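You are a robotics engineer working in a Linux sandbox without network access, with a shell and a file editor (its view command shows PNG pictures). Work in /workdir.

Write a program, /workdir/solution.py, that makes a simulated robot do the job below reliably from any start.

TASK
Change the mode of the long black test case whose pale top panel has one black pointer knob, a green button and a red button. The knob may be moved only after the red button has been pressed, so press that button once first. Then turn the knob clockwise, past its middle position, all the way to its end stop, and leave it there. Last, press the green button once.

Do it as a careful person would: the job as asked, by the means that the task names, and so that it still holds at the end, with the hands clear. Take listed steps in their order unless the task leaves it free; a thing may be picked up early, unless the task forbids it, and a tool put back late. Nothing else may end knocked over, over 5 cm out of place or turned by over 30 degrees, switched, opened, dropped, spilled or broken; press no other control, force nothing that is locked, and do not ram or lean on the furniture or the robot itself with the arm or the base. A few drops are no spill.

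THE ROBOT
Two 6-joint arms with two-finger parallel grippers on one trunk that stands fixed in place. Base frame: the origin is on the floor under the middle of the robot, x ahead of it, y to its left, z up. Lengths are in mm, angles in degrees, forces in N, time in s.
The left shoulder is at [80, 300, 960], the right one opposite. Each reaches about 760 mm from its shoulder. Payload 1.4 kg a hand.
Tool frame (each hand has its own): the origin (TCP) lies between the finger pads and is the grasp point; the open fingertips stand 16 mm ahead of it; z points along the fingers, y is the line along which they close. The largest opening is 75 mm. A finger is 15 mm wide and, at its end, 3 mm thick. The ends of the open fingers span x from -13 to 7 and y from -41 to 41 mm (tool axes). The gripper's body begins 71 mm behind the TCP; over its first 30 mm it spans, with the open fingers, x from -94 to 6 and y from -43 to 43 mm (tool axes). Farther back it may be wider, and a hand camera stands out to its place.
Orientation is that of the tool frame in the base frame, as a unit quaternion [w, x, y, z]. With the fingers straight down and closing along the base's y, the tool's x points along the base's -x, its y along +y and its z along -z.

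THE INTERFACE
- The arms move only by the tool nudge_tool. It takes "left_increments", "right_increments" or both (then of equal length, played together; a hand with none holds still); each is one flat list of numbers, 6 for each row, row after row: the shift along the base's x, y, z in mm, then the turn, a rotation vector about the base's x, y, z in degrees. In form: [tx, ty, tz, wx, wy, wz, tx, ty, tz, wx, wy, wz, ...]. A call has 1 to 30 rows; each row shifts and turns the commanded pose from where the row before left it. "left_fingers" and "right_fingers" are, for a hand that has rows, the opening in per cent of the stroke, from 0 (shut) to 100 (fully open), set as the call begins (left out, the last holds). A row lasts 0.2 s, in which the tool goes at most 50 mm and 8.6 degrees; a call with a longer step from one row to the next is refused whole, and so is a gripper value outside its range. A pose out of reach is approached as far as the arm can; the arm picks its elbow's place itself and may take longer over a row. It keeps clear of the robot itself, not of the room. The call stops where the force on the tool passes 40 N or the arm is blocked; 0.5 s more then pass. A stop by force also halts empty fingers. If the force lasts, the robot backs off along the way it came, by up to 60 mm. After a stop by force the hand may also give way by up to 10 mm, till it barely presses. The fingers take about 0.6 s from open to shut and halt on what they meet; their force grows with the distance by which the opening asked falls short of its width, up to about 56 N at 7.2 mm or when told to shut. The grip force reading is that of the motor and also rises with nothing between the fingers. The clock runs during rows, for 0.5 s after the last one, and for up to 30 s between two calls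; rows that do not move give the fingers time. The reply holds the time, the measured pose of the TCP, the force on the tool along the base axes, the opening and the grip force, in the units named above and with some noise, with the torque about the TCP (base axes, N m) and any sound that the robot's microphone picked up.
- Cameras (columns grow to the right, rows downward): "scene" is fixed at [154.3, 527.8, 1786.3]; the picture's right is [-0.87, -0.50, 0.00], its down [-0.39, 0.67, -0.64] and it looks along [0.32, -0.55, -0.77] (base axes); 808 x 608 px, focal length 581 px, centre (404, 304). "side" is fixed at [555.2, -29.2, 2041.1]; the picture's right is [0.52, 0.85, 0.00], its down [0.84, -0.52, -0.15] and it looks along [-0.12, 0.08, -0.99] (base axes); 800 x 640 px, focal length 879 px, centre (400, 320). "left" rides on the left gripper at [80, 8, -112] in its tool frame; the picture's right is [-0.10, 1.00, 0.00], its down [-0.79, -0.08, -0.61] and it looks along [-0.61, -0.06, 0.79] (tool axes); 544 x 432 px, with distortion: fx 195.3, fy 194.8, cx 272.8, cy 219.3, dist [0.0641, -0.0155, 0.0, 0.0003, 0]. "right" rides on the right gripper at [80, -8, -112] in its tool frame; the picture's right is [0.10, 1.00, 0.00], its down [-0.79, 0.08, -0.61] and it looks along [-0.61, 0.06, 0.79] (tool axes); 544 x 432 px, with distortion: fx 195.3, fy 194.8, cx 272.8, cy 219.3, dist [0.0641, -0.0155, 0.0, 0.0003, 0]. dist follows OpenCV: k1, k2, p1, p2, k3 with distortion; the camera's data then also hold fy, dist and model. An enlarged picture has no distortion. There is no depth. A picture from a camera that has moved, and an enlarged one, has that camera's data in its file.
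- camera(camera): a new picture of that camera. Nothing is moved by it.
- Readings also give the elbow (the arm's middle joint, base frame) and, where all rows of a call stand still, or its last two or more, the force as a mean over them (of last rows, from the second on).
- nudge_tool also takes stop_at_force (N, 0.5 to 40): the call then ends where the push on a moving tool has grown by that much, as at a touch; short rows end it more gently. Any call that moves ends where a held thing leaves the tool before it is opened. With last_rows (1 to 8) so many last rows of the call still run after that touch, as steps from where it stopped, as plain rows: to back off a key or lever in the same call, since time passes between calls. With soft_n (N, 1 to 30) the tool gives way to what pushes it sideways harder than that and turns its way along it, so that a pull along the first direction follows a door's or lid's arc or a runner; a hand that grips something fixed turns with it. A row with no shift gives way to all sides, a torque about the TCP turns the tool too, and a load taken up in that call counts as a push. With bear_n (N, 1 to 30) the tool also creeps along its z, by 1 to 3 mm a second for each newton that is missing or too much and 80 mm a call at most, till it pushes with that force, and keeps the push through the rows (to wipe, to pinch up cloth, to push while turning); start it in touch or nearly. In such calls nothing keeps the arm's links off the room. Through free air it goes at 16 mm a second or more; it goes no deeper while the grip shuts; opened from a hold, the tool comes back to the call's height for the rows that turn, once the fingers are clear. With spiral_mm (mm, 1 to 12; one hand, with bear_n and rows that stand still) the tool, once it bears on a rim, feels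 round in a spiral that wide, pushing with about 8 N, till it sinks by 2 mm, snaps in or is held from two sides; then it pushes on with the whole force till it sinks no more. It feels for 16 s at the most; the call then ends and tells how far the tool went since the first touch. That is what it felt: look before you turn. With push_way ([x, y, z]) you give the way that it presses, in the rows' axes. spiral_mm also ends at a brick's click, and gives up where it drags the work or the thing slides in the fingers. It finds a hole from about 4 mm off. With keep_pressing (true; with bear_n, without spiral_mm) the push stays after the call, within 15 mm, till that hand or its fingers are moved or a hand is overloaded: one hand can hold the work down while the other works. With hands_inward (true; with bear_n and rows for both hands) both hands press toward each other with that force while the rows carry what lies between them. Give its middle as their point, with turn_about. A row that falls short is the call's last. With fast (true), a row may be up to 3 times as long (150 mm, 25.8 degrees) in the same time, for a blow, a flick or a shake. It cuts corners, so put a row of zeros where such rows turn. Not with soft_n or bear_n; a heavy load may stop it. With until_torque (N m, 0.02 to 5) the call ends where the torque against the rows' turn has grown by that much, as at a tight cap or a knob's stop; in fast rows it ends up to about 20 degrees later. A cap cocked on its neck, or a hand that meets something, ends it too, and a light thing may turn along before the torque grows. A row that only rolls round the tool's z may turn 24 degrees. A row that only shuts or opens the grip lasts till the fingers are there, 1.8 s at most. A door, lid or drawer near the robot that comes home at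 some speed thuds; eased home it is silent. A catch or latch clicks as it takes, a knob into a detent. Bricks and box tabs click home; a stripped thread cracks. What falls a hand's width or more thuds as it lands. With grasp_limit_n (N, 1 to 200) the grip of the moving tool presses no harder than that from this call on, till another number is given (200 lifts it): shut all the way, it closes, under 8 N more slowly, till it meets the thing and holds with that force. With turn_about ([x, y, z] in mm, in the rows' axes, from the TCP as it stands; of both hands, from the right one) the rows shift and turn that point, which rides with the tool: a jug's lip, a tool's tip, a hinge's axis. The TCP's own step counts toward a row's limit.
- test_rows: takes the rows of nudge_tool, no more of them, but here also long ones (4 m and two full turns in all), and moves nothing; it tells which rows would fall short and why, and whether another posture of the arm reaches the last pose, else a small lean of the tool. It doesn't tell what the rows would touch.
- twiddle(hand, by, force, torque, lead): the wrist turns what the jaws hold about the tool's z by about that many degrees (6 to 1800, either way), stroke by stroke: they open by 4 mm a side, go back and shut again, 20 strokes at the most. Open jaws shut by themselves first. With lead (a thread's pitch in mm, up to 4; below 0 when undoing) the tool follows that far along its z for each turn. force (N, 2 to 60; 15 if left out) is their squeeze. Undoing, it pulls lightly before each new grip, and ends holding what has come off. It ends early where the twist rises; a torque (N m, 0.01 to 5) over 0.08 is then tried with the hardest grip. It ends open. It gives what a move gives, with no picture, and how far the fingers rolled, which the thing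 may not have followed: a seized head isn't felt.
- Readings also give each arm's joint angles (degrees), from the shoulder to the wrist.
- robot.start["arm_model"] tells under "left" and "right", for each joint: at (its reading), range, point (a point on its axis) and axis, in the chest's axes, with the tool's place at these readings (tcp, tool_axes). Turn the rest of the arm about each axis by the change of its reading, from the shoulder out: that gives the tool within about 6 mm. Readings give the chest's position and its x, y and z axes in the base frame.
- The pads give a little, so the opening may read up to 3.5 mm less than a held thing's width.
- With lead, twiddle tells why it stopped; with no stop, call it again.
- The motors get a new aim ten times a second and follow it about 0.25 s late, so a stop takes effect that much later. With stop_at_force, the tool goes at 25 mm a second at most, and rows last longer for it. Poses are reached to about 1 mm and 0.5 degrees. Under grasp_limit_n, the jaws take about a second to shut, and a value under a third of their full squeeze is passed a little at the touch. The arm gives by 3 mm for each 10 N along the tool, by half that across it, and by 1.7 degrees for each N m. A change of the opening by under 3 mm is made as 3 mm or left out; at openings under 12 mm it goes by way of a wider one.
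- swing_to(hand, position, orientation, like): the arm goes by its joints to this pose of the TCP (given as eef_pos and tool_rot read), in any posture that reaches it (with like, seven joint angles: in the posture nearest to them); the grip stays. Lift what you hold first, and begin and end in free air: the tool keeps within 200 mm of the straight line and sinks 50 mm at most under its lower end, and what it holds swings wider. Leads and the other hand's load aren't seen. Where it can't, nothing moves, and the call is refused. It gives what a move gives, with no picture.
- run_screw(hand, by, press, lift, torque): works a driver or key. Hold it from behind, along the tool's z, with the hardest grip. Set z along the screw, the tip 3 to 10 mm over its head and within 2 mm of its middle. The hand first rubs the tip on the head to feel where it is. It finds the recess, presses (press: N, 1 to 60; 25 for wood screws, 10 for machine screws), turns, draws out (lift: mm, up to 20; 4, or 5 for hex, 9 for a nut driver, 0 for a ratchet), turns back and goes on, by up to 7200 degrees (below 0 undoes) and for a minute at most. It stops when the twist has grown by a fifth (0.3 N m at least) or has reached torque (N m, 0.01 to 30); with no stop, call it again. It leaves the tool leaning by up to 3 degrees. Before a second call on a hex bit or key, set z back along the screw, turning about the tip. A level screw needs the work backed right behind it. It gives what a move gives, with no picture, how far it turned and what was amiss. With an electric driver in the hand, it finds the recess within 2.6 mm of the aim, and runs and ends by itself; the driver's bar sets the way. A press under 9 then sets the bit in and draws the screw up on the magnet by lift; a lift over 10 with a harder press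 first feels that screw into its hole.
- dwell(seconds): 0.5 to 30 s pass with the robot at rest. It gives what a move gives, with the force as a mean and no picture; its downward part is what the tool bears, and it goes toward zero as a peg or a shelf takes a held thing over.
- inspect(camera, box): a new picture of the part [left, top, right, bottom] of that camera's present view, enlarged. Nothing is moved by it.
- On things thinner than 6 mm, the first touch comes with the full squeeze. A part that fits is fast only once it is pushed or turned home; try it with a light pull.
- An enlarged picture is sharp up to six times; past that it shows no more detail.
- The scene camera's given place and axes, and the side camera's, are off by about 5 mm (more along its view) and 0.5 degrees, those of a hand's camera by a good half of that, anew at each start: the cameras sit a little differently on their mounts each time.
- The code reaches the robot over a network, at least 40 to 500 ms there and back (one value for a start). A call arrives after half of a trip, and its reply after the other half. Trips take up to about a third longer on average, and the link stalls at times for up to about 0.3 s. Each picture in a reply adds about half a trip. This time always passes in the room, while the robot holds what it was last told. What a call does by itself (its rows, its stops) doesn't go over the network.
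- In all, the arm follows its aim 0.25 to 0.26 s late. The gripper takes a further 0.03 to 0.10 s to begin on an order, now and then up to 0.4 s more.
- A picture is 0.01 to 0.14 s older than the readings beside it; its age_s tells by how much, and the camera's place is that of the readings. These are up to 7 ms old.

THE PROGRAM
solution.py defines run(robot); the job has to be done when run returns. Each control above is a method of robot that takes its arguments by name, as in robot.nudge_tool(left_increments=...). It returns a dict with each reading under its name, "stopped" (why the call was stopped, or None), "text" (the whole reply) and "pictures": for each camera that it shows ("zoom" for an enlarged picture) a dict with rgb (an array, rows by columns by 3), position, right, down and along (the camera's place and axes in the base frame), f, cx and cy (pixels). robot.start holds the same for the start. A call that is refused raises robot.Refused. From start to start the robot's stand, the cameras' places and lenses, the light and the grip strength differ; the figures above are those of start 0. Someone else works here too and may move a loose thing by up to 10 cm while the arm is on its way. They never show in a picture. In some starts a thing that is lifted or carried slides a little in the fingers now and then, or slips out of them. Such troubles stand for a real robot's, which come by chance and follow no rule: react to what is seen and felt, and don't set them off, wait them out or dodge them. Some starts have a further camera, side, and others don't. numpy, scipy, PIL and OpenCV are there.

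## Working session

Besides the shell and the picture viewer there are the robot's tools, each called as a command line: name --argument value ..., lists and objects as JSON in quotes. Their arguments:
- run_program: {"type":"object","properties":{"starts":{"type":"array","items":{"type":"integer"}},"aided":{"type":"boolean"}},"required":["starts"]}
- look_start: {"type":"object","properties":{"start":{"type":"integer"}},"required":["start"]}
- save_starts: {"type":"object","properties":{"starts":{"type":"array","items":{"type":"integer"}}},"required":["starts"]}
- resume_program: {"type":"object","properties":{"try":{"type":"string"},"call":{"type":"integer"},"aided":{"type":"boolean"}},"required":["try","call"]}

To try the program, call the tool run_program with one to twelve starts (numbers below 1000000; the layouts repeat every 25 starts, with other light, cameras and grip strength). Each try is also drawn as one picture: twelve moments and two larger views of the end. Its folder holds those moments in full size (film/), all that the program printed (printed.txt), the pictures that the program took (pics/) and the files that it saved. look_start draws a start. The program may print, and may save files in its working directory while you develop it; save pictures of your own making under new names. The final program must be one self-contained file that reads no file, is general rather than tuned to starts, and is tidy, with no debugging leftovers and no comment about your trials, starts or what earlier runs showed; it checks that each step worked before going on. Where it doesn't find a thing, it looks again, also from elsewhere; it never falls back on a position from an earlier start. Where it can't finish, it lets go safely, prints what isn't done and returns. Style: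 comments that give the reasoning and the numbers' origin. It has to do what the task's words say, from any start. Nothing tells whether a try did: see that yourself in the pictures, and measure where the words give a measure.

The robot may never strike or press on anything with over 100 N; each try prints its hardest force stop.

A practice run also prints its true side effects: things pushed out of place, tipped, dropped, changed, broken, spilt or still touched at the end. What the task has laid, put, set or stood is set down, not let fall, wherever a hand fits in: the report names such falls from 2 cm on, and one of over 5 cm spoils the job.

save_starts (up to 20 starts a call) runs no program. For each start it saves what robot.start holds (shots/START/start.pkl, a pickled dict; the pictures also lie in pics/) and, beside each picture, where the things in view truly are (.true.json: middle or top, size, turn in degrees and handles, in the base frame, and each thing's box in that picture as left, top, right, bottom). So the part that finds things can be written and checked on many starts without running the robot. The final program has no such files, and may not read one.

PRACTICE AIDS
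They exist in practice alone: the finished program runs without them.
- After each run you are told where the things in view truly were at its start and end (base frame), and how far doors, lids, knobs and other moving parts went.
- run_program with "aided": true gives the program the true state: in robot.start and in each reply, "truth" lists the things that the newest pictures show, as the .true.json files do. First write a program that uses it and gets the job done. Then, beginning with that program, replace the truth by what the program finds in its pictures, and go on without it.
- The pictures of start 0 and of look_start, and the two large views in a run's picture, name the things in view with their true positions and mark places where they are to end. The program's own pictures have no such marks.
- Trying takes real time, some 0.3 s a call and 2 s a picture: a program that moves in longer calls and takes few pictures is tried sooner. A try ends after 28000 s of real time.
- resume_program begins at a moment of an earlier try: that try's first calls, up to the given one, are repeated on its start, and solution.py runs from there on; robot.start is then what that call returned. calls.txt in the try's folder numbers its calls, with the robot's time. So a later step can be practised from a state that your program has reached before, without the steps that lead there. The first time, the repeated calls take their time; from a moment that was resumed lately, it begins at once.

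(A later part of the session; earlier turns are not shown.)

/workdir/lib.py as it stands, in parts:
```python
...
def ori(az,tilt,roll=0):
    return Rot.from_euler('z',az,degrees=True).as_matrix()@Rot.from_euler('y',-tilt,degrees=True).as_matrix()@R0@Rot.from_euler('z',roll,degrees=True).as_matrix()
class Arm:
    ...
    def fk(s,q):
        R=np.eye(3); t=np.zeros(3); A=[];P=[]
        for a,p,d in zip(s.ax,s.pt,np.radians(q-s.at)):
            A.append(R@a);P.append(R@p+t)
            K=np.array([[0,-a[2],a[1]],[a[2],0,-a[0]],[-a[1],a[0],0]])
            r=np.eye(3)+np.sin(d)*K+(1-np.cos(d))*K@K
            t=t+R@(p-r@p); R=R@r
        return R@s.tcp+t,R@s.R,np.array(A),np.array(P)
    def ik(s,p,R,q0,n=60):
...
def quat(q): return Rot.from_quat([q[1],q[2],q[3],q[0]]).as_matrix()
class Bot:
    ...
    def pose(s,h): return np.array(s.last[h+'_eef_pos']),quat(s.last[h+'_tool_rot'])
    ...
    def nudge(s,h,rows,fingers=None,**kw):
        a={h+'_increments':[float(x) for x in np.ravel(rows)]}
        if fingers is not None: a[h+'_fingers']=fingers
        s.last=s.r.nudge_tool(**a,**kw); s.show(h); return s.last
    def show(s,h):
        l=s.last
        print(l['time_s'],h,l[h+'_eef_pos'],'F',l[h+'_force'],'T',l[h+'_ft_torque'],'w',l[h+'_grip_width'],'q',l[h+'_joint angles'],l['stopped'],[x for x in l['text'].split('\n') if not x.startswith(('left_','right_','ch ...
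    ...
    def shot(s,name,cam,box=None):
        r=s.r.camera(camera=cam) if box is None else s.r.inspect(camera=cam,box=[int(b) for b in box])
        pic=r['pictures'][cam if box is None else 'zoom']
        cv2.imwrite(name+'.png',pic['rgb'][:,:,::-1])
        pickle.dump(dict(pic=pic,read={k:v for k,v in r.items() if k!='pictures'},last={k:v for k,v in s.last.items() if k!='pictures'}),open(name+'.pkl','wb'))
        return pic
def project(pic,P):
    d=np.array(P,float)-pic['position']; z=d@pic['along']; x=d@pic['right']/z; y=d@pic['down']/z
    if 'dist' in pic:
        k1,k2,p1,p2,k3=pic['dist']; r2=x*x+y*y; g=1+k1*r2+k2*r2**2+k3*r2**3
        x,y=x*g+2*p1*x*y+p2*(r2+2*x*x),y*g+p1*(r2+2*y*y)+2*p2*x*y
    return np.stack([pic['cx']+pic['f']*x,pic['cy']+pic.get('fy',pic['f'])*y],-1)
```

View /workdir/m1.png

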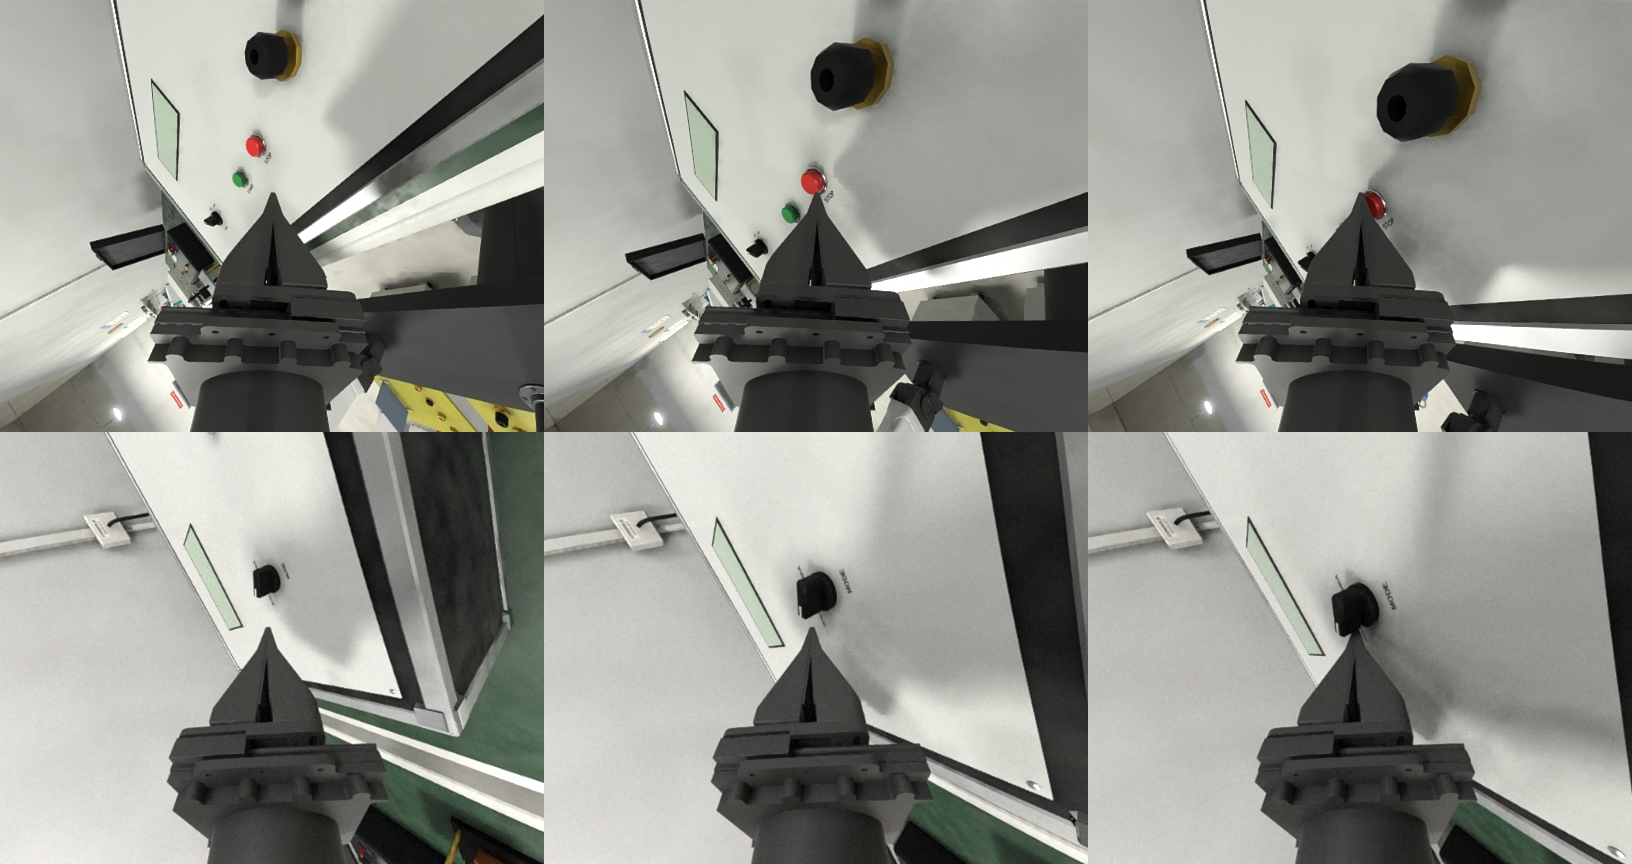

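```bash
cd /workdir; cat > chk.py <<'EOF'
from lib import *
D='runs/003_start0/'
ims=[]
for n,h in [('r_far','right'),('r_near','right'),('r_down','right'),('l_far','left'),('l_near','left'),('l_mid','left')]:
    d=pickle.load(open(D+n+'.pkl','rb')); pic=d['pic']; P=np.array(d['last'][h+'_eef_pos']);R=quat(d['last'][h+'_tool_rot'])
    print(n,P,'cam in tool',(R.T@(pic['position']-P)).round(1),(R.T@pic['along']).round(3),'z',R[:,2].round(2),'x',R[:,0].round(2))
    pts=np.array([[580,-80,1100],[580,-20,1100],[590,120,1112],[590,120,1090],[590+7.5*.643,120+7.5*.766,1112],P+R@[7,0,16],P+R@[-4,0,16]])
    uv=project(pic,pts); c=uv[5]
    im=cv2.resize(pic['rgb'][:,:,::-1],None,fx=4,fy=4,interpolation=cv2.INTER_CUBIC)
    for u,v in uv: cv2.circle(im,(int(u*4+1.5),int(v*4+1.5)),3,(255,255,0),-1)
    ims.append(im[int(c[1]*4)-300:int(c[1]*4)+150,int(c[0]*4)-260:int(c[0]*4)+260])
cv2.imwrite('m1.png',np.vstack([np.hstack(ims[:3]),np.hstack(ims[3:])]))
EOF
python3 chk.py; cat runs/003_start0/printed.txt | sed -n '11,20p' | cut -c1-260
```

```text
r_far [ 500.9 -112.8 1178.9] cam in tool [  79.9   -7.6 -112.5] [-0.608  0.06   0.792] z [ 0.59  0.39 -0.71] x [ 0.49 -0.87 -0.07]
r_near [ 551.8  -88.2 1139.7] cam in tool [  80.5   -7.6 -112.7] [-0.608  0.059  0.792] z [ 0.59  0.39 -0.71] x [ 0.5  -0.87 -0.06]
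r_down [ 576.3  -81.8 1126.2] cam in tool [  80.1   -7.1 -112.5] [-0.608  0.058  0.792] z [ 0.64  0.41 -0.65] x [ 0.5  -0.87 -0.05]
l_far [ 516.1  161.2 1178.2] cam in tool [  80.     5.8 -111.9] [-0.608 -0.061  0.792] z [ 0.69 -0.35 -0.63] x [-0.5  -0.87 -0.07]
l_near [ 576.1  145.9 1134.9] cam in tool [  80.1    6.  -111.7] [-0.609 -0.061  0.791] z [ 0.69 -0.36 -0.63] x [-0.5  -0.86 -0.06]
l_mid [ 590.5  138.8 1116.5] cam in tool [  80.3    5.8 -111.7] [-0.609 -0.06   0.791] z [ 0.7  -0.35 -0.62] x [-0.5  -0.87 -0.08]
11.9 right [500.9, -112.8, 1178.9] F [2.0, -0.2, 2.7] T [0.01, 0.11, 0.02] w 0.0 q [26.6, 17.2, 0.0, 52.7, 65.5, 85.1, -89.5] None ["right joints allow a turn about the tool's z of: [40.0, -20.0]"] []
   err [ 1.1  2.  -2.5] [-0.2 -0.3 -0.4]
13.0 right [551.8, -88.2, 1139.7] F [-4.5, -3.1, -3.6] T [0.02, 0.14, 0.01] w 0.0 q [26.5, 27.6, 0.0, 47.8, 60.2, 85.1, -89.8] None ["right joints allow a turn about the tool's z of: [30.0, -20.0]"] []
   err [-3.   1.6 -1.7] [ 0.1 -0.3 -0.4]
13.9 right [570.3, -83.3, 1130.7] F [4.5, 1.9, 5.1] T [-0.09, 0.11, 0.01] w 0.0 q [26.1, 29.4, 0.0, 48.9, 55.3, 85.2, -90.0] None ["right joints allow a turn about the tool's z of: [30.0, -20.0]", 'heard: click'] []
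   err [ 0.5  1.5 12.3] [-0.5  1.5 -0.1]
14.7 right [573.3, -82.4, 1127.5] F [-8.1, -2.3, -3.1] T [0.01, -0.05, -0.04] w 0.0 q [26.0, 29.1, 0.0, 50.5, 53.4, 85.1, -90.0] None ["right joints allow a turn about the tool's z of: [40.0, -20.0]", 'heard: click'] []
   err [3.5 2.4 9.1] [-0.9  2.  -0.1]
15.8 right [573.3, -82.4, 1127.7] F [-4.6, -1.0, 0.2] T [0.03, -0.09, -0.02] w 0.0 q [26.0, 29.1, 0.0, 50.5, 53.4, 85.1, -90.0] None ["right joints allow a turn about the tool's z of: [40.0, -20.0]"] []
17.2 right [573.3, -82.3, 1127.8] F [-4.3, 0.1, 0.2] T [0.02, -0.03, -0.02] w 0.0 q [26.0, 29.1, 0.0, 50.5, 53.4, 85.1, -90.0] None ["right joints allow a turn about the tool's z of: [40.0, -20.0]"] []
```

View /workdir/m1.png

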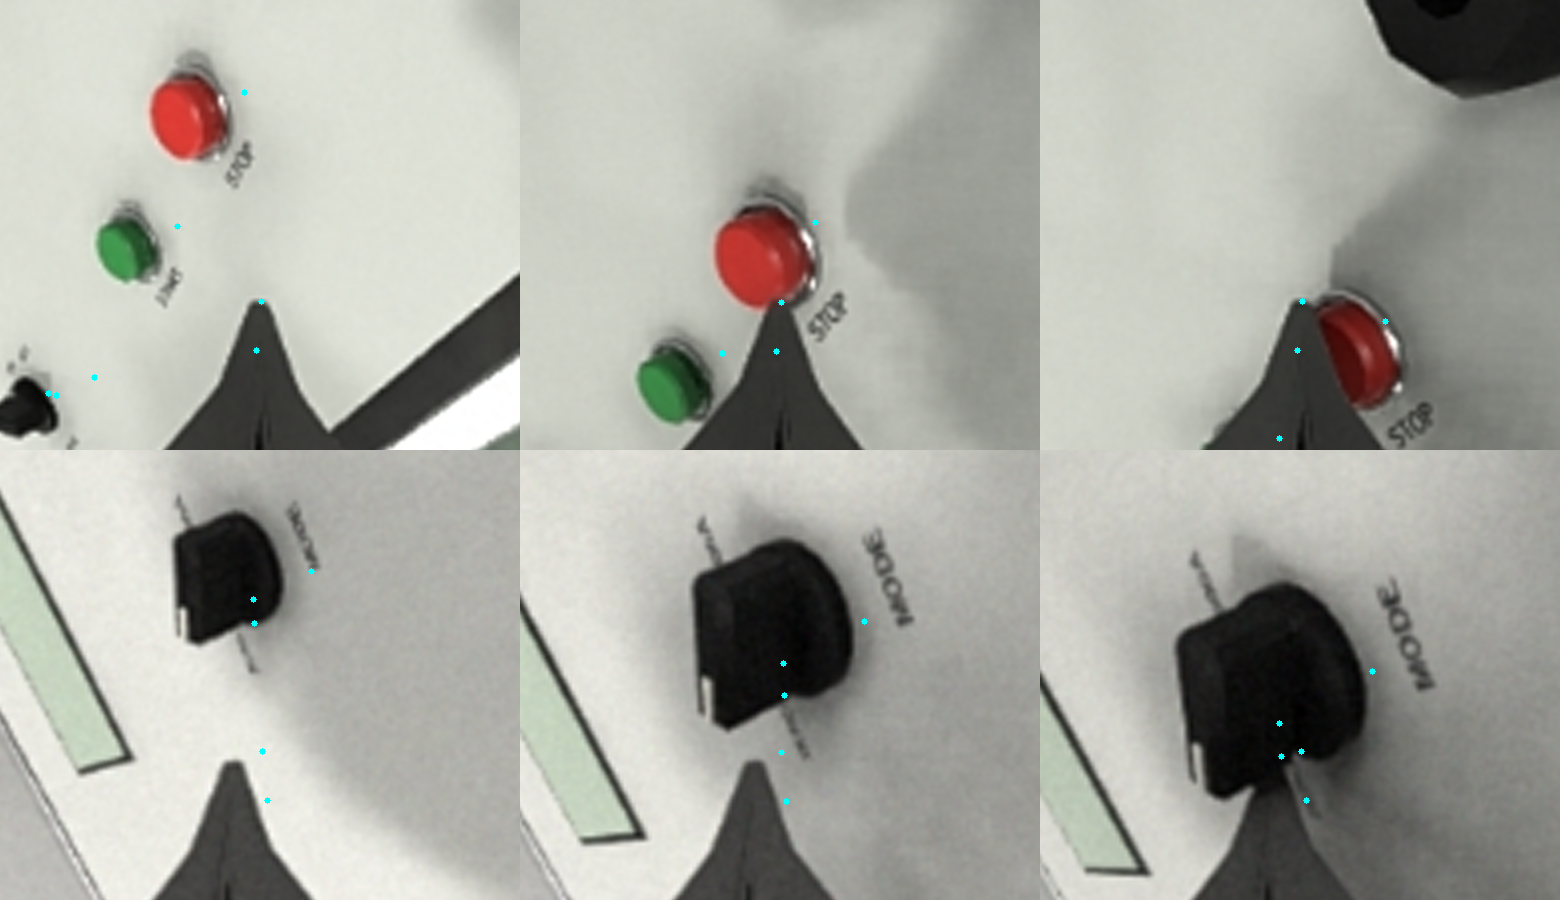

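View /workdir/runs/003_start0/film.png

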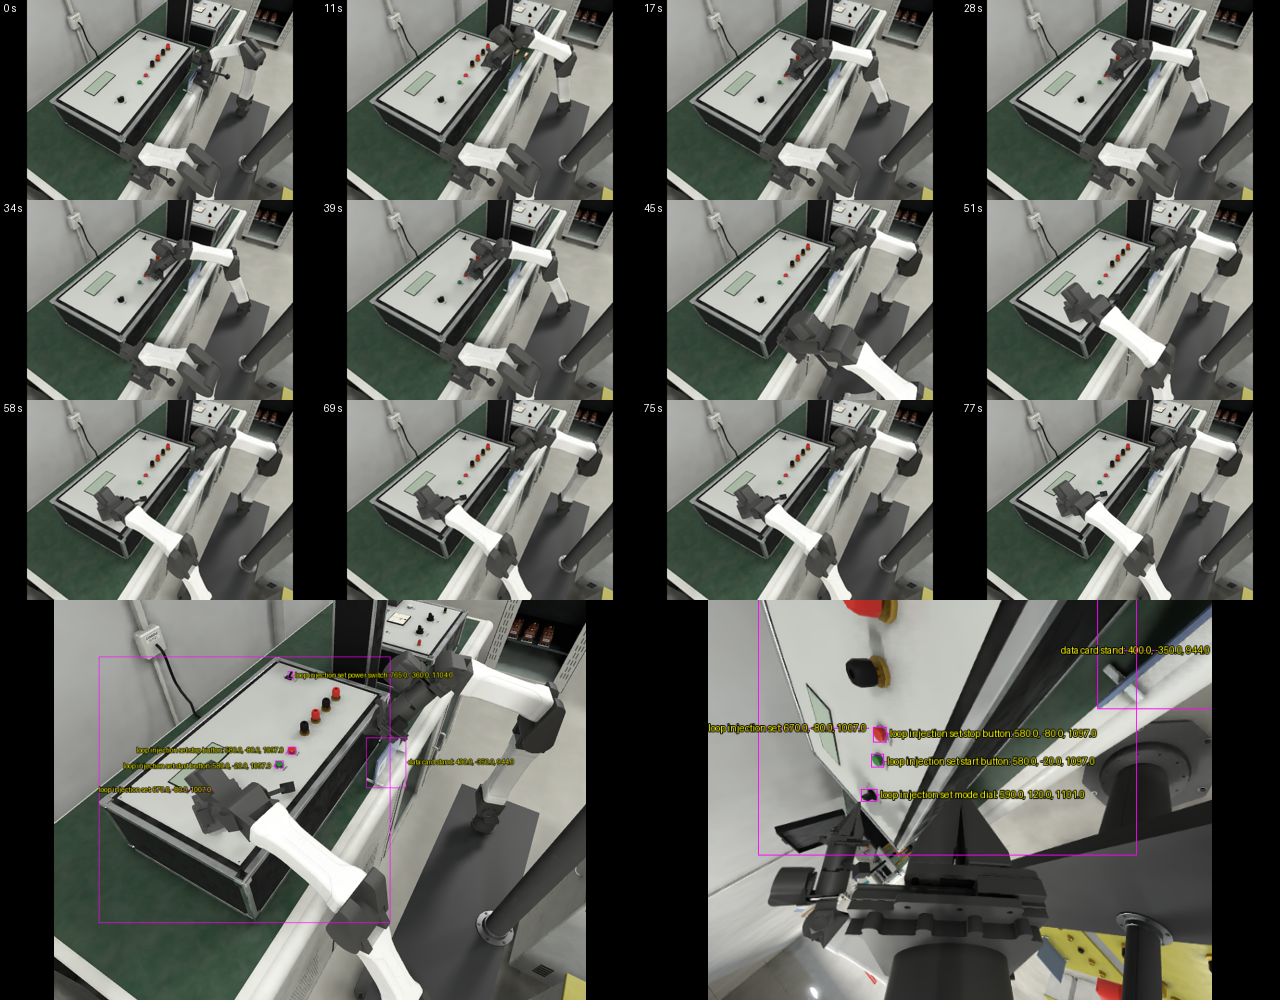

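```bash
cd /workdir; grep -v "^   " runs/003_start0/printed.txt | sed -n '6,32p' | sed -e 's/T \[[^]]*\]//' -e 's/"right joints[^"]*"//' | cut -c1-170; grep heard runs/003_start0/printed.txt | cut -c1-30;  python3 - <<'EOF'
from lib import *
import glob
for run,s in [('003_start0',0),('002_start12',12)]:
  st=pickle.load(open(f'shots/{s}/start.pkl','rb'))
  for f in sorted(glob.glob(f'runs/{run}/*.pkl'))+[None]:
    if f: d=pickle.load(open(f,'rb')); pic=d['pic']; l=d['last']; h='right' if '/r_' in f else 'left'
    else: l=st; h='left'; pic=st['pictures'][h]
    if 'dist' not in pic: continue
    P=np.array(l[h+'_eef_pos']);R=quat(l[h+'_tool_rot']); a=Arm(st,h); p,r=a.fk(np.array(l[h+'_joint angles'])[a.idx])[:2]
    print(f,(R.T@(pic['position']-P)).round(1),'fk-read',(p-P).round(1),np.degrees(Rot.from_matrix(r@R.T).as_rotvec()).round(1))
EOF
```

```text
ik [ 27.  17.  53.  65.  85. -90.] 0.0
11.2 right [500.5, -118.3, 1186.8] F [-7.7, -2.1, -7.8]  w 0.0 q [25.8, 17.1, 0.0, 51.3, 66.4, 84.7, -89.6] None [] []
11.9 right [500.9, -112.8, 1178.9] F [2.0, -0.2, 2.7]  w 0.0 q [26.6, 17.2, 0.0, 52.7, 65.5, 85.1, -89.5] None [] []
13.0 right [551.8, -88.2, 1139.7] F [-4.5, -3.1, -3.6]  w 0.0 q [26.5, 27.6, 0.0, 47.8, 60.2, 85.1, -89.8] None [] []
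13.9 right [570.3, -83.3, 1130.7] F [4.5, 1.9, 5.1]  w 0.0 q [26.1, 29.4, 0.0, 48.9, 55.3, 85.2, -90.0] None [, 'heard: click'] []
14.7 right [573.3, -82.4, 1127.5] F [-8.1, -2.3, -3.1]  w 0.0 q [26.0, 29.1, 0.0, 50.5, 53.4, 85.1, -90.0] None [, 'heard: click'] []
15.8 right [573.3, -82.4, 1127.7] F [-4.6, -1.0, 0.2]  w 0.0 q [26.0, 29.1, 0.0, 50.5, 53.4, 85.1, -90.0] None [] []
17.2 right [573.3, -82.3, 1127.8] F [-4.3, 0.1, 0.2]  w 0.0 q [26.0, 29.1, 0.0, 50.5, 53.4, 85.1, -90.0] None [] []
18.6 right [573.3, -82.3, 1127.8] F [0.0, 0.5, 2.5]  w 0.0 q [26.0, 29.2, 0.0, 50.4, 53.4, 85.1, -90.0] None [] []
19.9 right [573.8, -82.7, 1127.1] F [1.7, 1.6, 4.8]  w 0.0 q [26.0, 29.2, 0.0, 50.6, 53.3, 85.1, -90.0] None [] []
21.3 right [573.8, -82.6, 1127.0] F [2.5, 2.3, 5.9]  w 0.0 q [26.0, 28.9, 0.0, 51.2, 52.7, 85.1, -90.0] None [] []
22.7 right [574.6, -82.5, 1126.9] F [2.8, 1.8, 6.6]  w 0.0 q [25.9, 28.8, 0.0, 51.5, 52.3, 85.1, -90.0] None [] []
24.1 right [574.5, -82.4, 1126.9] F [1.9, 1.3, 7.4]  w 0.0 q [26.0, 28.5, 0.0, 52.1, 51.8, 85.1, -90.0] None [] []
25.4 right [574.5, -82.4, 1126.9] F [2.0, 1.9, 6.9]  w 0.0 q [26.0, 28.5, 0.0, 52.1, 51.8, 85.1, -90.0] None [] []
26.8 right [574.5, -82.4, 1126.8] F [1.3, 1.7, 6.0]  w 0.0 q [26.0, 28.5, 0.0, 52.1, 51.8, 85.1, -90.0] None [] []
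28.2 right [574.5, -82.4, 1126.8] F [1.7, 2.6, 6.4]  w 0.0 q [26.0, 28.2, 0.0, 52.9, 51.1, 85.1, -90.0] None [] []
29.5 right [574.8, -82.3, 1126.7] F [2.0, 2.6, 7.1]  w 0.0 q [26.0, 27.9, 0.0, 53.5, 50.4, 85.1, -90.0] None [] []
30.9 right [574.8, -82.3, 1126.7] F [1.5, 1.0, 6.3]  w 0.0 q [26.0, 27.9, 0.0, 53.6, 50.4, 85.1, -90.0] None [] []
32.3 right [575.0, -82.1, 1126.6] F [1.8, 1.6, 6.1]  w 0.0 q [26.0, 27.8, 0.0, 53.9, 50.1, 85.1, -90.0] None [] []
33.6 right [576.0, -81.9, 1126.4] F [1.7, 1.7, 7.3]  w 0.0 q [26.0, 27.8, 0.0, 54.1, 49.7, 85.1, -90.0] None [] []
35.0 right [576.0, -81.9, 1126.3] F [2.0, 2.1, 7.4]  w 0.0 q [26.0, 27.5, 0.0, 54.7, 49.1, 85.2, -90.1] None [] []
36.4 right [576.1, -81.9, 1126.3] F [2.2, 2.0, 7.4]  w 0.0 q [26.0, 27.3, 0.0, 55.1, 48.7, 85.2, -90.1] None [] []
37.8 right [576.3, -81.8, 1126.2] F [2.1, 2.1, 7.7]  w 0.0 q [26.0, 27.2, 0.0, 55.4, 48.4, 85.2, -90.0] None [] []
38.8 right [576.0, -82.0, 1128.7] F [-6.7, -2.2, -3.7]  w 0.0 q [25.9, 29.7, 0.0, 49.6, 53.4, 85.2, -90.1] None [] []
40.6 right [419.1, -188.5, 1165.6] F [3.3, 1.5, 3.7]  w 0.0 q [20.2, -5.7, 0.0, 79.6, 65.0, 81.7, -93.7] None [] []
41.6 left [269.3, 299.9, 893.8] F [4.8, -0.6, 0.3]  w 75.0 q [-0.1, -4.8, 0.0, 128.6, 51.9, 89.8, -0.2] None ["left joints allow a turn about the tool's z of: [120.0, -12
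43.4 left [270.9, 298.1, 1078.5] F [-2.7, 0.0, -5.8]  w 0.0 q [0.7, -21.9, 0.0, 99.9, 76.9, 90.5, 0.7] None ["left joints allow a turn about the tool's z of: [130.0, -130
13.9 right [570.3, -83.3, 1130
14.7 right [573.3, -82.4, 1127
runs/003_start0/l_far.pkl [  80.     5.8 -111.9] fk-read [ 0.1  0.2 -0.1] [-0.1 -0.   0. ]
runs/003_start0/l_mid.pkl [  80.3    5.8 -111.7] fk-read [-0.  -0.4 -0.2] [ 0. -0.  0.]
runs/003_start0/l_mid2.pkl [  79.5    5.9 -112.2] fk-read [-0.2  0.8  0.3] [-0.   0.   0.1]
runs/003_start0/l_near.pkl [  80.1    6.  -111.7] fk-read [-0.2  0.3  0.2] [ 0.1 -0.  -0. ]
runs/003_start0/r_down.pkl [  80.1   -7.1 -112.5] fk-read [-0.2  0.4  0.1] [ 0.1 -0.  -0.1]
runs/003_start0/r_far.pkl [  79.9   -7.6 -112.5] fk-read [-0.1  0.6  0.3] [ 0. -0. -0.]
runs/003_start0/r_near.pkl [  80.5   -7.6 -112.7] fk-read [-0.3  0.3  0.1] [0.  0.1 0. ]
None [  79.8    5.7 -111.8] fk-read [-0.3 -0.2  0.1] [-0.1  0.1 -0.1]
runs/002_start12/h_xm.pkl [  79.8    5.8 -111.3] fk-read [ 0.5 -0.1 -0.9] [ 0.1  0.1 -0. ]
runs/002_start12/h_y.pkl [  80.1    5.6 -111.7] fk-read [ 0.4  0.7 -0.5] [0.  0.1 0.2]
runs/002_start12/look_left.pkl [  79.6    5.5 -111.7] fk-read [ 0.2  0.  -0.3] [0.  0.  0.1]
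None [  80.1    5.7 -111.7] fk-read [-0.2  0.1 -0.5] [-0.1  0.1 -0. ]
```

```bash
cd /workdir; python3 - <<'EOF'
from lib import *
st=pickle.load(open('shots/0/start.pkl','rb')); a=Arm(st,'right')
R=ori(np.degrees(np.arctan2(220,520))+10,45,-85); red=np.array([580,-80,1100.]); tip=np.array([1.5,0,16])
for dz in (30,7,-5,-13,-21):
    q,e=a.ik(red-R@tip+[0,0,dz],R,[26,30,50,55,85,-90]); print(dz,q.round(1))
P,Q,A,O=a.fk(q); J=np.vstack([np.cross(A,P-O).T/1000,A.T]); print((J.T@[2,2,7.5,0,0,0]).round(2)); print(np.linalg.svd(J)[1])
EOF
```

```text
30 [ 25.9  34.2  37.   64.   85.1 -90. ]
7 [ 25.9  29.5  50.5  55.2  85.1 -90. ]
-5 [ 25.9  28.   55.8  51.4  85.1 -90. ]
-13 [ 25.9  27.2  59.   49.1  85.1 -90. ]
-21 [ 25.9  26.5  61.9  46.8  85.1 -90. ]
[ 0.59 -3.65 -3.39 -1.75 -0.06 -0.32]
[1.85609375 1.49500521 1.00326435 0.324746   0.28629134 0.08266135]
```

```bash
cd /workdir; cat > body.py <<'EOF'

def truth(b,key,src=None):
    for t in (src or b.last).get('truth',[]):
        if key in t['name']: return t
def az_of(h,T): return np.degrees(np.arctan2(T[1]-(300 if h=='left' else -300),T[0]-60))
class Cmd(Bot):
    def __init__(s,robot):
        super().__init__(robot); s.cmd={h:s.pose(h) for h in('left','right')}
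    def to(s,h,p,R=None,step=35,turn=7,still=0,**kw):
        P,Q=s.cmd[h]; R=Q if R is None else R
        d=np.array(p)-P; w=np.degrees(Rot.from_matrix(R@Q.T).as_rotvec())
        n=int(max(1,np.ceil(np.linalg.norm(d)/step),np.ceil(np.linalg.norm(w)/turn)))
        s.nudge(h,[np.r_[d,w]/n]*n+[[0]*6]*still,**kw); s.cmd[h]=(np.array(p,float),R)
        P,Q=s.pose(h); print('   err',np.round(P-p,1),np.round(np.degrees(Rot.from_matrix(Q@R.T).as_rotvec()),1))
def run(robot):
    b=Cmd(robot)
    red=np.array(truth(b,'stop')['handles'][0]); K=np.array(truth(b,'dial')['pivot'])
    h='left'; P,R=b.pose(h)
    b.to(h,[270,P[1],P[2]+10],ori(0,5))
    b.to(h,[270,P[1],1080],ori(0,25),fingers=0)
    b.to(h,[320,300,1220],ori(0,50))
    b.shot('a00','left')
    R=ori(-25,55,-85)
    b.to(h,[380,240,1220],R)
    b.shot('a01','left')
    i=2
    for d in [(-150,60,110),(-80,60,110),(-40,60,80),(-40,60,50),(-10,60,50),(-40,60,50),(-70,60,50),(-40,60,50),(-40,90,50),(-40,60,50),(-40,30,50),(-40,60,50)]:
        b.to(h,K+d,R,still=3); b.shot('a%02d'%i,'left'); i+=1
    for k in range(3):
        b.last=robot.dwell(seconds=3); b.show(h)
    b.shot('a%02d'%i,'left'); i+=1
    for k in range(8): b.to(h,b.cmd[h][0]+[0,0,-1],still=2)
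    for k in range(8): b.to(h,b.cmd[h][0]+[0,0,1],still=2)
    for k in range(6): b.to(h,b.cmd[h][0]+[0,1,0],still=2)
    for k in range(6): b.to(h,b.cmd[h][0]+[1,0,0],still=2)
    b.to(h,[380,240,1220],R)
    b.to(h,[380,240,1220],ori(-10,55,0))
    b.shot('a%02d'%i,'left'); i+=1
    R=ori(-10,52,85)
    b.to(h,[380,200,1220],R)
    for d in [(-100,-60,110),(-40,-60,50)]:
        b.to(h,K+d,R,still=3); b.shot('a%02d'%i,'left'); i+=1
EOF
cat lib.py body.py > solution.py
```

```text
(no output)
```

run_program --starts '[0]' --aided true

```text
start 0: the program ran to its end; ended at 84 s after 70 calls; force stops 0; side effects: none; picture: runs/004_start0/film.png
truly, at the start (base frame, mm): loop injection set stop button middle [580.0, -80.0, 1097.0], slid to -0.0 (shut 0.0, open 3.0); loop injection set mode dial middle [590.0, 120.0, 1101.0], turned to 0.0 degrees (shut 0.0, open 100.0); loop injection set start button middle [580.0, -20.0, 1097.0], slid to -0.0 (shut 0.0, open 3.0); data card stand middle [400.0, -350.0, 944.0], turned -90.0 degrees; mica test capacitor middle [430.0, -650.0, 901.0], turned -90.0 degrees; mica test capacitor middle [500.0, -650.0, 901.0], turned -90.0 degrees; far console wide bay left door middle [369.0, 279.0, 470.0], turned to 0.0 degrees (shut 0.0, open 105.0)
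truly, at the end (base frame, mm): loop injection set stop button middle [580.0, -80.0, 1097.0], slid to -0.0 (shut 0.0, open 3.0); loop injection set mode dial middle [590.0, 120.0, 1101.0], turned to 0.0 degrees (shut 0.0, open 100.0); loop injection set start button middle [580.0, -20.0, 1097.0], slid to -0.0 (shut 0.0, open 3.0); data card stand middle [400.0, -350.0, 944.0], turned -90.0 degrees; loop injection set middle [670.0, -80.0, 1007.0], turned -90.0 degrees; mica test capacitor middle [430.0, -650.0, 901.0], turned -90.0 degrees; mica test capacitor middle [500.0, -650.0, 901.0], turned -90.0 degrees
truly, parts that move: loop injection set stop button slides from 0 (shut) to 3 (open) mm: -0 at the start, -0 to -0 on the way, -0 at the end; loop injection set mode dial turns from 0 (shut) to 100 (open) degrees: 0 at the start, 0 to 0 on the way, 0 at the end; loop injection set start button slides from 0 (shut) to 3 (open) mm: -0 at the start, -0 to -0 on the way, -0 at the end; far console wide bay left door turns from 0 (shut) to 105 (open) degrees: 0 at the start, 0 to 0 on the way, 0 at the end
w a turn about the tool's z of: [190.0, -40.0]"] []
   err [-0.6 -2.   5.2] [ 0.  -0.4  0.3]
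66.6 left [551.4, 184.5, 1145.6] F [-4.2, -0.3, -3.3] T [0.0, -0.05, 0.06] w 0.0 q [2.9, 14.5, 0.0, 72.8, 39.2, 72.3, 72.1] None ["left joints allow a turn about the tool's z of: [190.0, -40.0]"] []
   err [-0.6 -1.5  5.6] [-0.  -0.5  0.2]
67.8 left [551.9, 184.3, 1145.8] F [-3.3, -0.6, -3.4] T [-0.04, -0.08, 0.07] w 0.0 q [2.9, 14.7, 0.0, 72.4, 39.4, 72.3, 72.1] None ["left joints allow a turn about the tool's z of: [190.0, -40.0]"] []
   err [-1.1 -1.7  5.8] [-0.1 -0.5  0.3]
68.9 left [552.8, 184.4, 1146.0] F [-4.4, -0.1, -4.0] T [-0.01, -0.04, 0.07] w 0.0 q [2.9, 14.9, 0.0, 72.2, 39.5, 72.3, 72.1] None ["left joints allow a turn about the tool's z of: [190.0, -40.0]"] []
   err [-1.2 -1.6  6. ] [-0.1 -0.5  0.3]
70.1 left [554.4, 184.4, 1146.3] F [-5.2, 0.0, -3.5] T [0.02, -0.04, 0.07] w 0.0 q [2.9, 15.3, 0.0, 71.5, 39.7, 72.3, 72.0] None ["left joints allow a turn about the tool's z of: [190.0, -40.0]"] []
   err [-0.6 -1.6  6.3] [-0.  -0.5  0.2]
71.3 left [555.0, 184.7, 1145.4] F [-4.2, -0.4, -3.4] T [-0.02, -0.04, 0.09] w 0.0 q [2.9, 15.5, 0.0, 71.5, 39.6, 72.2, 72.0] None ["left joints allow a turn about the tool's z of: [190.0, -40.0]"] []
   err [-1.  -1.3  5.4] [ 0.  -0.4  0.3]
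73.0 left [384.4, 239.2, 1221.6] F [0.9, -1.5, -1.4] T [0.04, -0.09, 0.07] w 0.0 q [-9.0, -12.2, 0.0, 79.4, 62.9, 63.0, 63.9] None ["left joints allow a turn about the tool's z of: [190.0, -50.0]"] []
   err [ 4.4 -0.8  1.6] [0.1 0.  0.2]
76.0 left [380.5, 239.7, 1222.6] F [3.8, 1.5, 7.6] T [-0.04, 0.17, -0.04] w 0.0 q [10.8, -9.3, 0.0, 68.2, 66.7, 90.6, 1.0] None ["left joints allow a turn about the tool's z of: [120.0, -120.0]"] []
   err [ 0.5 -0.3  2.6] [-0.3  0.7  0.2]
79.3 left [380.6, 199.1, 1221.6] F [1.4, 0.4, 1.8] T [-0.06, 0.07, -0.04] w 0.0 q [33.0, -10.8, 0.0, 76.0, 65.7, 107.7, -69.9] None ["left joints allow a turn about the tool's z of: [40.0, -200.0]"] []
   err [ 0.6 -0.9  1.6] [-0.2  0.5  0.2]
81.7 left [490.3, 59.4, 1205.8] F [-4.3, 5.4, -6.5] T [0.0, -0.06, -0.07] w 0.0 q [41.4, 30.6, 0.0, 30.0, 71.3, 113.9, -64.7] None ["left joints allow a turn about the tool's z of: [50.0, 0.0]"] []
   err [ 0.3 -0.6  5.8] [-0.4 -0.4 -0.4]
83.5 left [547.5, 60.7, 1151.9] F [-1.8, 0.5, 1.0] T [-0.01, 0.02, 0.02] w 0.0 q [36.4, 31.2, 0.0, 44.8, 54.0, 110.7, -67.9] None ["left joints allow a turn about the tool's z of: [50.0, -30.0]"] []
   err [-2.5  0.7 11.9] [-0.6 -0.8  0.2]
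```

```bash
cd /workdir/runs/004_start0; sed -e 's/None \[".*"\] \[\]//' -e 's/ T \[[^]]*\] w [0-9.]*//' printed.txt | paste - - | cut -c1-170 | sed 's/  */ /g'; python3 -c "
import cv2,numpy as np
f=lambda n:cv2.imread('a%02d.png'%n)
cv2.imwrite('/workdir/m1.png',np.vstack([np.hstack([f(0),f(1),f(2)]),np.hstack([f(3),f(5),f(15)]),np.hstack([f(16),f(17),f(6)])]))"
```

```text
1.0 left [270.9, 299.4, 893.5] F [4.2, -0.3, -1.2] q [0.0, -4.3, 0.0, 128.2, 51.9, 89.8, 0.0] 	 err [ 0.9 0.1 -1. ] [-0.2 0.8 -0. ]
2.8 left [270.3, 299.3, 1076.0] F [-0.1, -2.2, -4.1] q [0.2, -21.4, 0.0, 100.0, 77.3, 90.1, 0.1] 	 err [ 0.3 0. -4. ] [ 0. 0.9 -0.1]
4.3 left [318.4, 300.2, 1218.5] F [0.2, -1.8, 2.5] q [0.1, -16.7, 0.0, 69.8, 77.3, 90.2, 0.0] 	 err [-1.6 0.2 -1.5] [0.1 0.5 0. ]
7.2 left [380.8, 239.2, 1218.3] F [2.5, 1.1, 5.2] q [-9.2, -12.7, 0.0, 80.2, 63.3, 62.7, 63.4] 	 err [ 0.8 -0.8 -1.7] [ 0.2 0.5 -0.1]
9.1 left [437.1, 179.6, 1196.6] F [-3.0, 0.8, -3.6] q [5.0, -5.3, 0.0, 80.8, 52.0, 73.7, 73.0] 	 err [-2.9 -0.4 -3.4] [ 0.2 0.8 -0.1]
10.8 left [510.1, 178.3, 1202.1] F [-4.8, -0.6, -4.2] q [4.3, 10.2, 0.0, 64.2, 51.7, 73.5, 72.7] 	 err [ 0.1 -1.7 2.1] [ 0.1 -0.7 0.3]
12.4 left [546.9, 177.9, 1167.8] F [-5.9, 1.0, -4.5] q [3.9, 16.6, 0.0, 63.8, 47.2, 73.2, 72.5] 	 err [-3.1 -2.1 -2.2] [0.3 0.7 0.3]
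13.9 left [553.3, 177.9, 1129.8] F [5.8, -0.7, 1.9] q [3.9, 15.7, 0.0, 73.4, 39.4, 73.1, 72.5] 	 err [ 3.3 -2.1 -10.2] [0.2 1.6 0.2]
15.4 left [579.3, 178.2, 1144.6] F [-6.1, -1.3, -4.0] q [3.6, 21.4, 0.0, 63.9, 40.8, 72.9, 72.3] 	 err [-0.7 -1.8 4.6] [ 0.2 -0.8 0.2]
16.9 left [552.6, 179.0, 1132.5] F [5.5, 0.0, 2.8] q [3.7, 15.4, 0.0, 73.4, 39.3, 72.9, 72.4] 	 err [ 2.6 -1. -7.5] [0.2 1.2 0.1]
18.4 left [522.1, 179.1, 1135.4] F [3.4, 0.3, 2.5] q [3.9, 8.2, 0.0, 82.0, 37.5, 72.9, 72.4] 	 err [ 2.1 -0.9 -4.6] [0.2 0.7 0.1]
19.8 left [548.8, 179.0, 1142.4] F [-4.6, -0.9, -2.7] q [3.7, 13.6, 0.0, 74.7, 37.8, 72.9, 72.4] 	 err [-1.2 -1. 2.4] [ 0.1 -0.7 0.1]
21.3 left [549.8, 208.9, 1141.6] F [-3.2, 0.4, -2.1] q [-0.7, 14.0, 0.0, 74.1, 39.3, 69.5, 69.8] 	 err [-0.2 -1.1 1.6] [ 0.1 -0.5 0.4]
22.8 left [547.6, 179.3, 1140.9] F [-3.1, 0.0, -0.4] q [3.6, 14.0, 0.0, 74.1, 38.9, 72.4, 72.2] 	 err [-2.4 -0.7 0.9] [-0. -0. -0.2]
24.3 left [546.0, 149.2, 1140.2] F [-5.6, 1.5, -1.9] q [8.0, 14.3, 0.0, 74.1, 38.0, 75.9, 74.8] 	 err [-4. -0.8 0.2] [ 0.1 0.1 -0.4]
26.5 left [550.5, 179.1, 1141.2] F [0.3, -0.3, 0.7] q [3.8, 14.2, 0.0, 74.1, 38.2, 73.0, 72.6] 	 err [ 0.5 -0.9 1.2] [ 0. -0.3 0.2]
30.2 left [550.5, 179.1, 1141.1] F [0.3, 0.0, 0.9] q [3.8, 14.2, 0.0, 74.1, 38.2, 73.0, 72.6] None [] []	33.7 left [550.5, 179.1, 1141.1] F [0.9, -0.3, 0.9] q [3.8, 14.2,
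37.3 left [550.5, 179.1, 1141.1] F [0.4, -0.9, 1.6] q [3.8, 14.2, 0.0, 74.1, 38.2, 73.0, 72.6] None [] []	38.6 left [550.1, 178.9, 1139.3] F [2.0, 0.0, 2.1] q [3.7, 14.2,
 err [ 0.1 -1.1 0.3] [ 0. -0.1 0.3]	39.7 left [550.0, 179.1, 1138.0] F [1.7, 0.7, 1.0] q [3.7, 14.2, 0.0, 74.6, 38.2, 73.0, 72.5] 
 err [ 0. -0.9 0. ] [0. 0.1 0.2]	40.9 left [550.1, 179.1, 1136.5] F [2.0, 0.0, 2.9] q [3.7, 14.2, 0.0, 74.8, 38.0, 73.0, 72.5] 
 err [ 0.1 -0.9 -0.5] [0.1 0.2 0.3]	42.1 left [550.0, 179.2, 1134.7] F [2.7, -0.7, 2.1] q [3.7, 14.2, 0.0, 75.2, 37.8, 73.0, 72.5] 
 err [ 0. -0.8 -1.3] [0.1 0.3 0.3]	43.2 left [550.4, 179.0, 1132.9] F [1.9, 0.4, 1.9] q [3.7, 14.2, 0.0, 75.5, 37.5, 73.0, 72.5] 
 err [ 0.4 -1. -2.1] [0.1 0.4 0.4]	44.4 left [550.4, 179.0, 1132.9] F [3.6, 0.0, 2.4] q [3.7, 14.2, 0.0, 75.5, 37.5, 73.0, 72.5] 
 err [ 0.4 -1. -1.1] [0.1 0.4 0.4]	45.6 left [550.4, 178.9, 1128.5] F [1.6, 0.7, 1.5] q [3.7, 14.2, 0.0, 76.4, 37.0, 73.0, 72.5] 
 err [ 0.4 -1.1 -4.5] [0.1 0.7 0.2]	46.8 left [550.8, 178.9, 1128.8] F [3.1, -1.1, 1.8] q [3.7, 14.2, 0.0, 76.4, 36.9, 73.0, 72.5] 
 err [ 0.8 -1.1 -3.2] [0.1 0.7 0.4]	47.9 left [550.8, 178.9, 1128.8] F [2.3, -0.4, 1.9] q [3.7, 14.2, 0.0, 76.4, 36.9, 73.0, 72.5] 
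 err [ 0.8 -1.1 -4.2] [0.1 0.7 0.4]	50.0 left [551.0, 179.0, 1136.5] F [-3.6, -0.3, -2.9] q [3.7, 14.2, 0.0, 75.0, 37.6, 73.0, 72.5] 
 err [ 1. -1. 2.5] [ 0. -0.1 0.3]	51.2 left [550.6, 178.9, 1138.2] F [-3.7, -0.3, -3.2] q [3.7, 14.2, 0.0, 74.6, 37.8, 73.0, 72.5] 
 err [ 0.6 -1.1 3.2] [ 0.1 -0.2 0.2]	52.3 left [550.8, 179.0, 1138.9] F [-3.7, -0.4, -3.3] q [3.7, 14.2, 0.0, 74.5, 38.0, 73.0, 72.5] 
 err [ 0.8 -1. 2.9] [ 0.1 -0.2 0.2]	53.5 left [550.3, 179.0, 1140.2] F [-4.6, -0.3, -3.6] q [3.7, 14.2, 0.0, 74.2, 38.2, 73.0, 72.5] 
 err [ 0.3 -1. 3.2] [ 0.1 -0.2 0.2]	54.7 left [550.2, 179.0, 1140.9] F [-3.9, 0.5, -3.6] q [3.7, 14.2, 0.0, 74.1, 38.4, 73.0, 72.5] 
 err [ 0.2 -1. 2.9] [ 0.1 -0.2 0.2]	55.9 left [550.0, 179.0, 1142.3] F [-5.4, 0.1, -2.3] q [3.7, 14.2, 0.0, 73.8, 38.7, 73.0, 72.5] 
 err [ 0. -1. 3.3] [ 0.1 -0.2 0.2]	57.1 left [549.7, 179.0, 1143.5] F [-4.3, -0.7, -4.1] q [3.7, 14.2, 0.0, 73.5, 38.9, 73.0, 72.5] 
 err [-0.3 -1. 3.5] [ 0.1 -0.2 0.2]	58.3 left [549.8, 179.4, 1145.0] F [-4.7, -0.6, -3.4] q [3.7, 14.2, 0.0, 73.2, 39.1, 72.9, 72.5] 
 err [-0.2 -1.6 5. ] [ 0. -0.4 0.3]	59.4 left [549.8, 179.9, 1145.1] F [-2.8, -0.2, -2.6] q [3.6, 14.2, 0.0, 73.2, 39.1, 72.8, 72.5] 
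 err [-0.2 -2.1 5.1] [ 0. -0.4 0.3]	60.6 left [549.8, 180.1, 1145.3] F [-3.7, -1.0, -1.4] q [3.5, 14.2, 0.0, 73.2, 39.1, 72.8, 72.4] 
 err [-0.2 -2.9 5.3] [ 0. -0.4 0.3]	61.8 left [550.1, 182.2, 1145.3] F [-4.4, 0.5, -3.5] q [3.2, 14.2, 0.0, 73.2, 39.1, 72.6, 72.3] 
 err [ 0.1 -1.8 5.3] [ 0. -0.4 0.3]	62.9 left [550.0, 183.2, 1145.4] F [-3.6, -1.6, -3.1] q [3.1, 14.2, 0.0, 73.2, 39.1, 72.4, 72.2] 
 err [ 0. -1.8 5.4] [-0. -0.5 0.2]	64.2 left [550.2, 184.1, 1145.3] F [-2.7, -0.8, -1.8] q [3.0, 14.2, 0.0, 73.2, 39.1, 72.3, 72.1] 
 err [ 0.2 -1.9 5.3] [-0.1 -0.5 0.3]	65.4 left [550.4, 184.0, 1145.2] F [-4.5, -0.2, -3.6] q [3.0, 14.3, 0.0, 73.0, 39.2, 72.3, 72.1] 
 err [-0.6 -2. 5.2] [ 0. -0.4 0.3]	66.6 left [551.4, 184.5, 1145.6] F [-4.2, -0.3, -3.3] q [2.9, 14.5, 0.0, 72.8, 39.2, 72.3, 72.1] 
 err [-0.6 -1.5 5.6] [-0. -0.5 0.2]	67.8 left [551.9, 184.3, 1145.8] F [-3.3, -0.6, -3.4] q [2.9, 14.7, 0.0, 72.4, 39.4, 72.3, 72.1] 
 err [-1.1 -1.7 5.8] [-0.1 -0.5 0.3]	68.9 left [552.8, 184.4, 1146.0] F [-4.4, -0.1, -4.0] q [2.9, 14.9, 0.0, 72.2, 39.5, 72.3, 72.1] 
 err [-1.2 -1.6 6. ] [-0.1 -0.5 0.3]	70.1 left [554.4, 184.4, 1146.3] F [-5.2, 0.0, -3.5] q [2.9, 15.3, 0.0, 71.5, 39.7, 72.3, 72.0] 
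 err [-0.6 -1.6 6.3] [-0. -0.5 0.2]	71.3 left [555.0, 184.7, 1145.4] F [-4.2, -0.4, -3.4] q [2.9, 15.5, 0.0, 71.5, 39.6, 72.2, 72.0] 
 err [-1. -1.3 5.4] [ 0. -0.4 0.3]	73.0 left [384.4, 239.2, 1221.6] F [0.9, -1.5, -1.4] q [-9.0, -12.2, 0.0, 79.4, 62.9, 63.0, 63.9] 
 err [ 4.4 -0.8 1.6] [0.1 0. 0.2]	76.0 left [380.5, 239.7, 1222.6] F [3.8, 1.5, 7.6] q [10.8, -9.3, 0.0, 68.2, 66.7, 90.6, 1.0] 
 err [ 0.5 -0.3 2.6] [-0.3 0.7 0.2]	79.3 left [380.6, 199.1, 1221.6] F [1.4, 0.4, 1.8] q [33.0, -10.8, 0.0, 76.0, 65.7, 107.7, -69.9] 
 err [ 0.6 -0.9 1.6] [-0.2 0.5 0.2]	81.7 left [490.3, 59.4, 1205.8] F [-4.3, 5.4, -6.5] q [41.4, 30.6, 0.0, 30.0, 71.3, 113.9, -64.7] 
 err [ 0.3 -0.6 5.8] [-0.4 -0.4 -0.4]	83.5 left [547.5, 60.7, 1151.9] F [-1.8, 0.5, 1.0] q [36.4, 31.2, 0.0, 44.8, 54.0, 110.7, -67.9] 
 err [-2.5 0.7 11.9] [-0.6 -0.8 0.2]	
```

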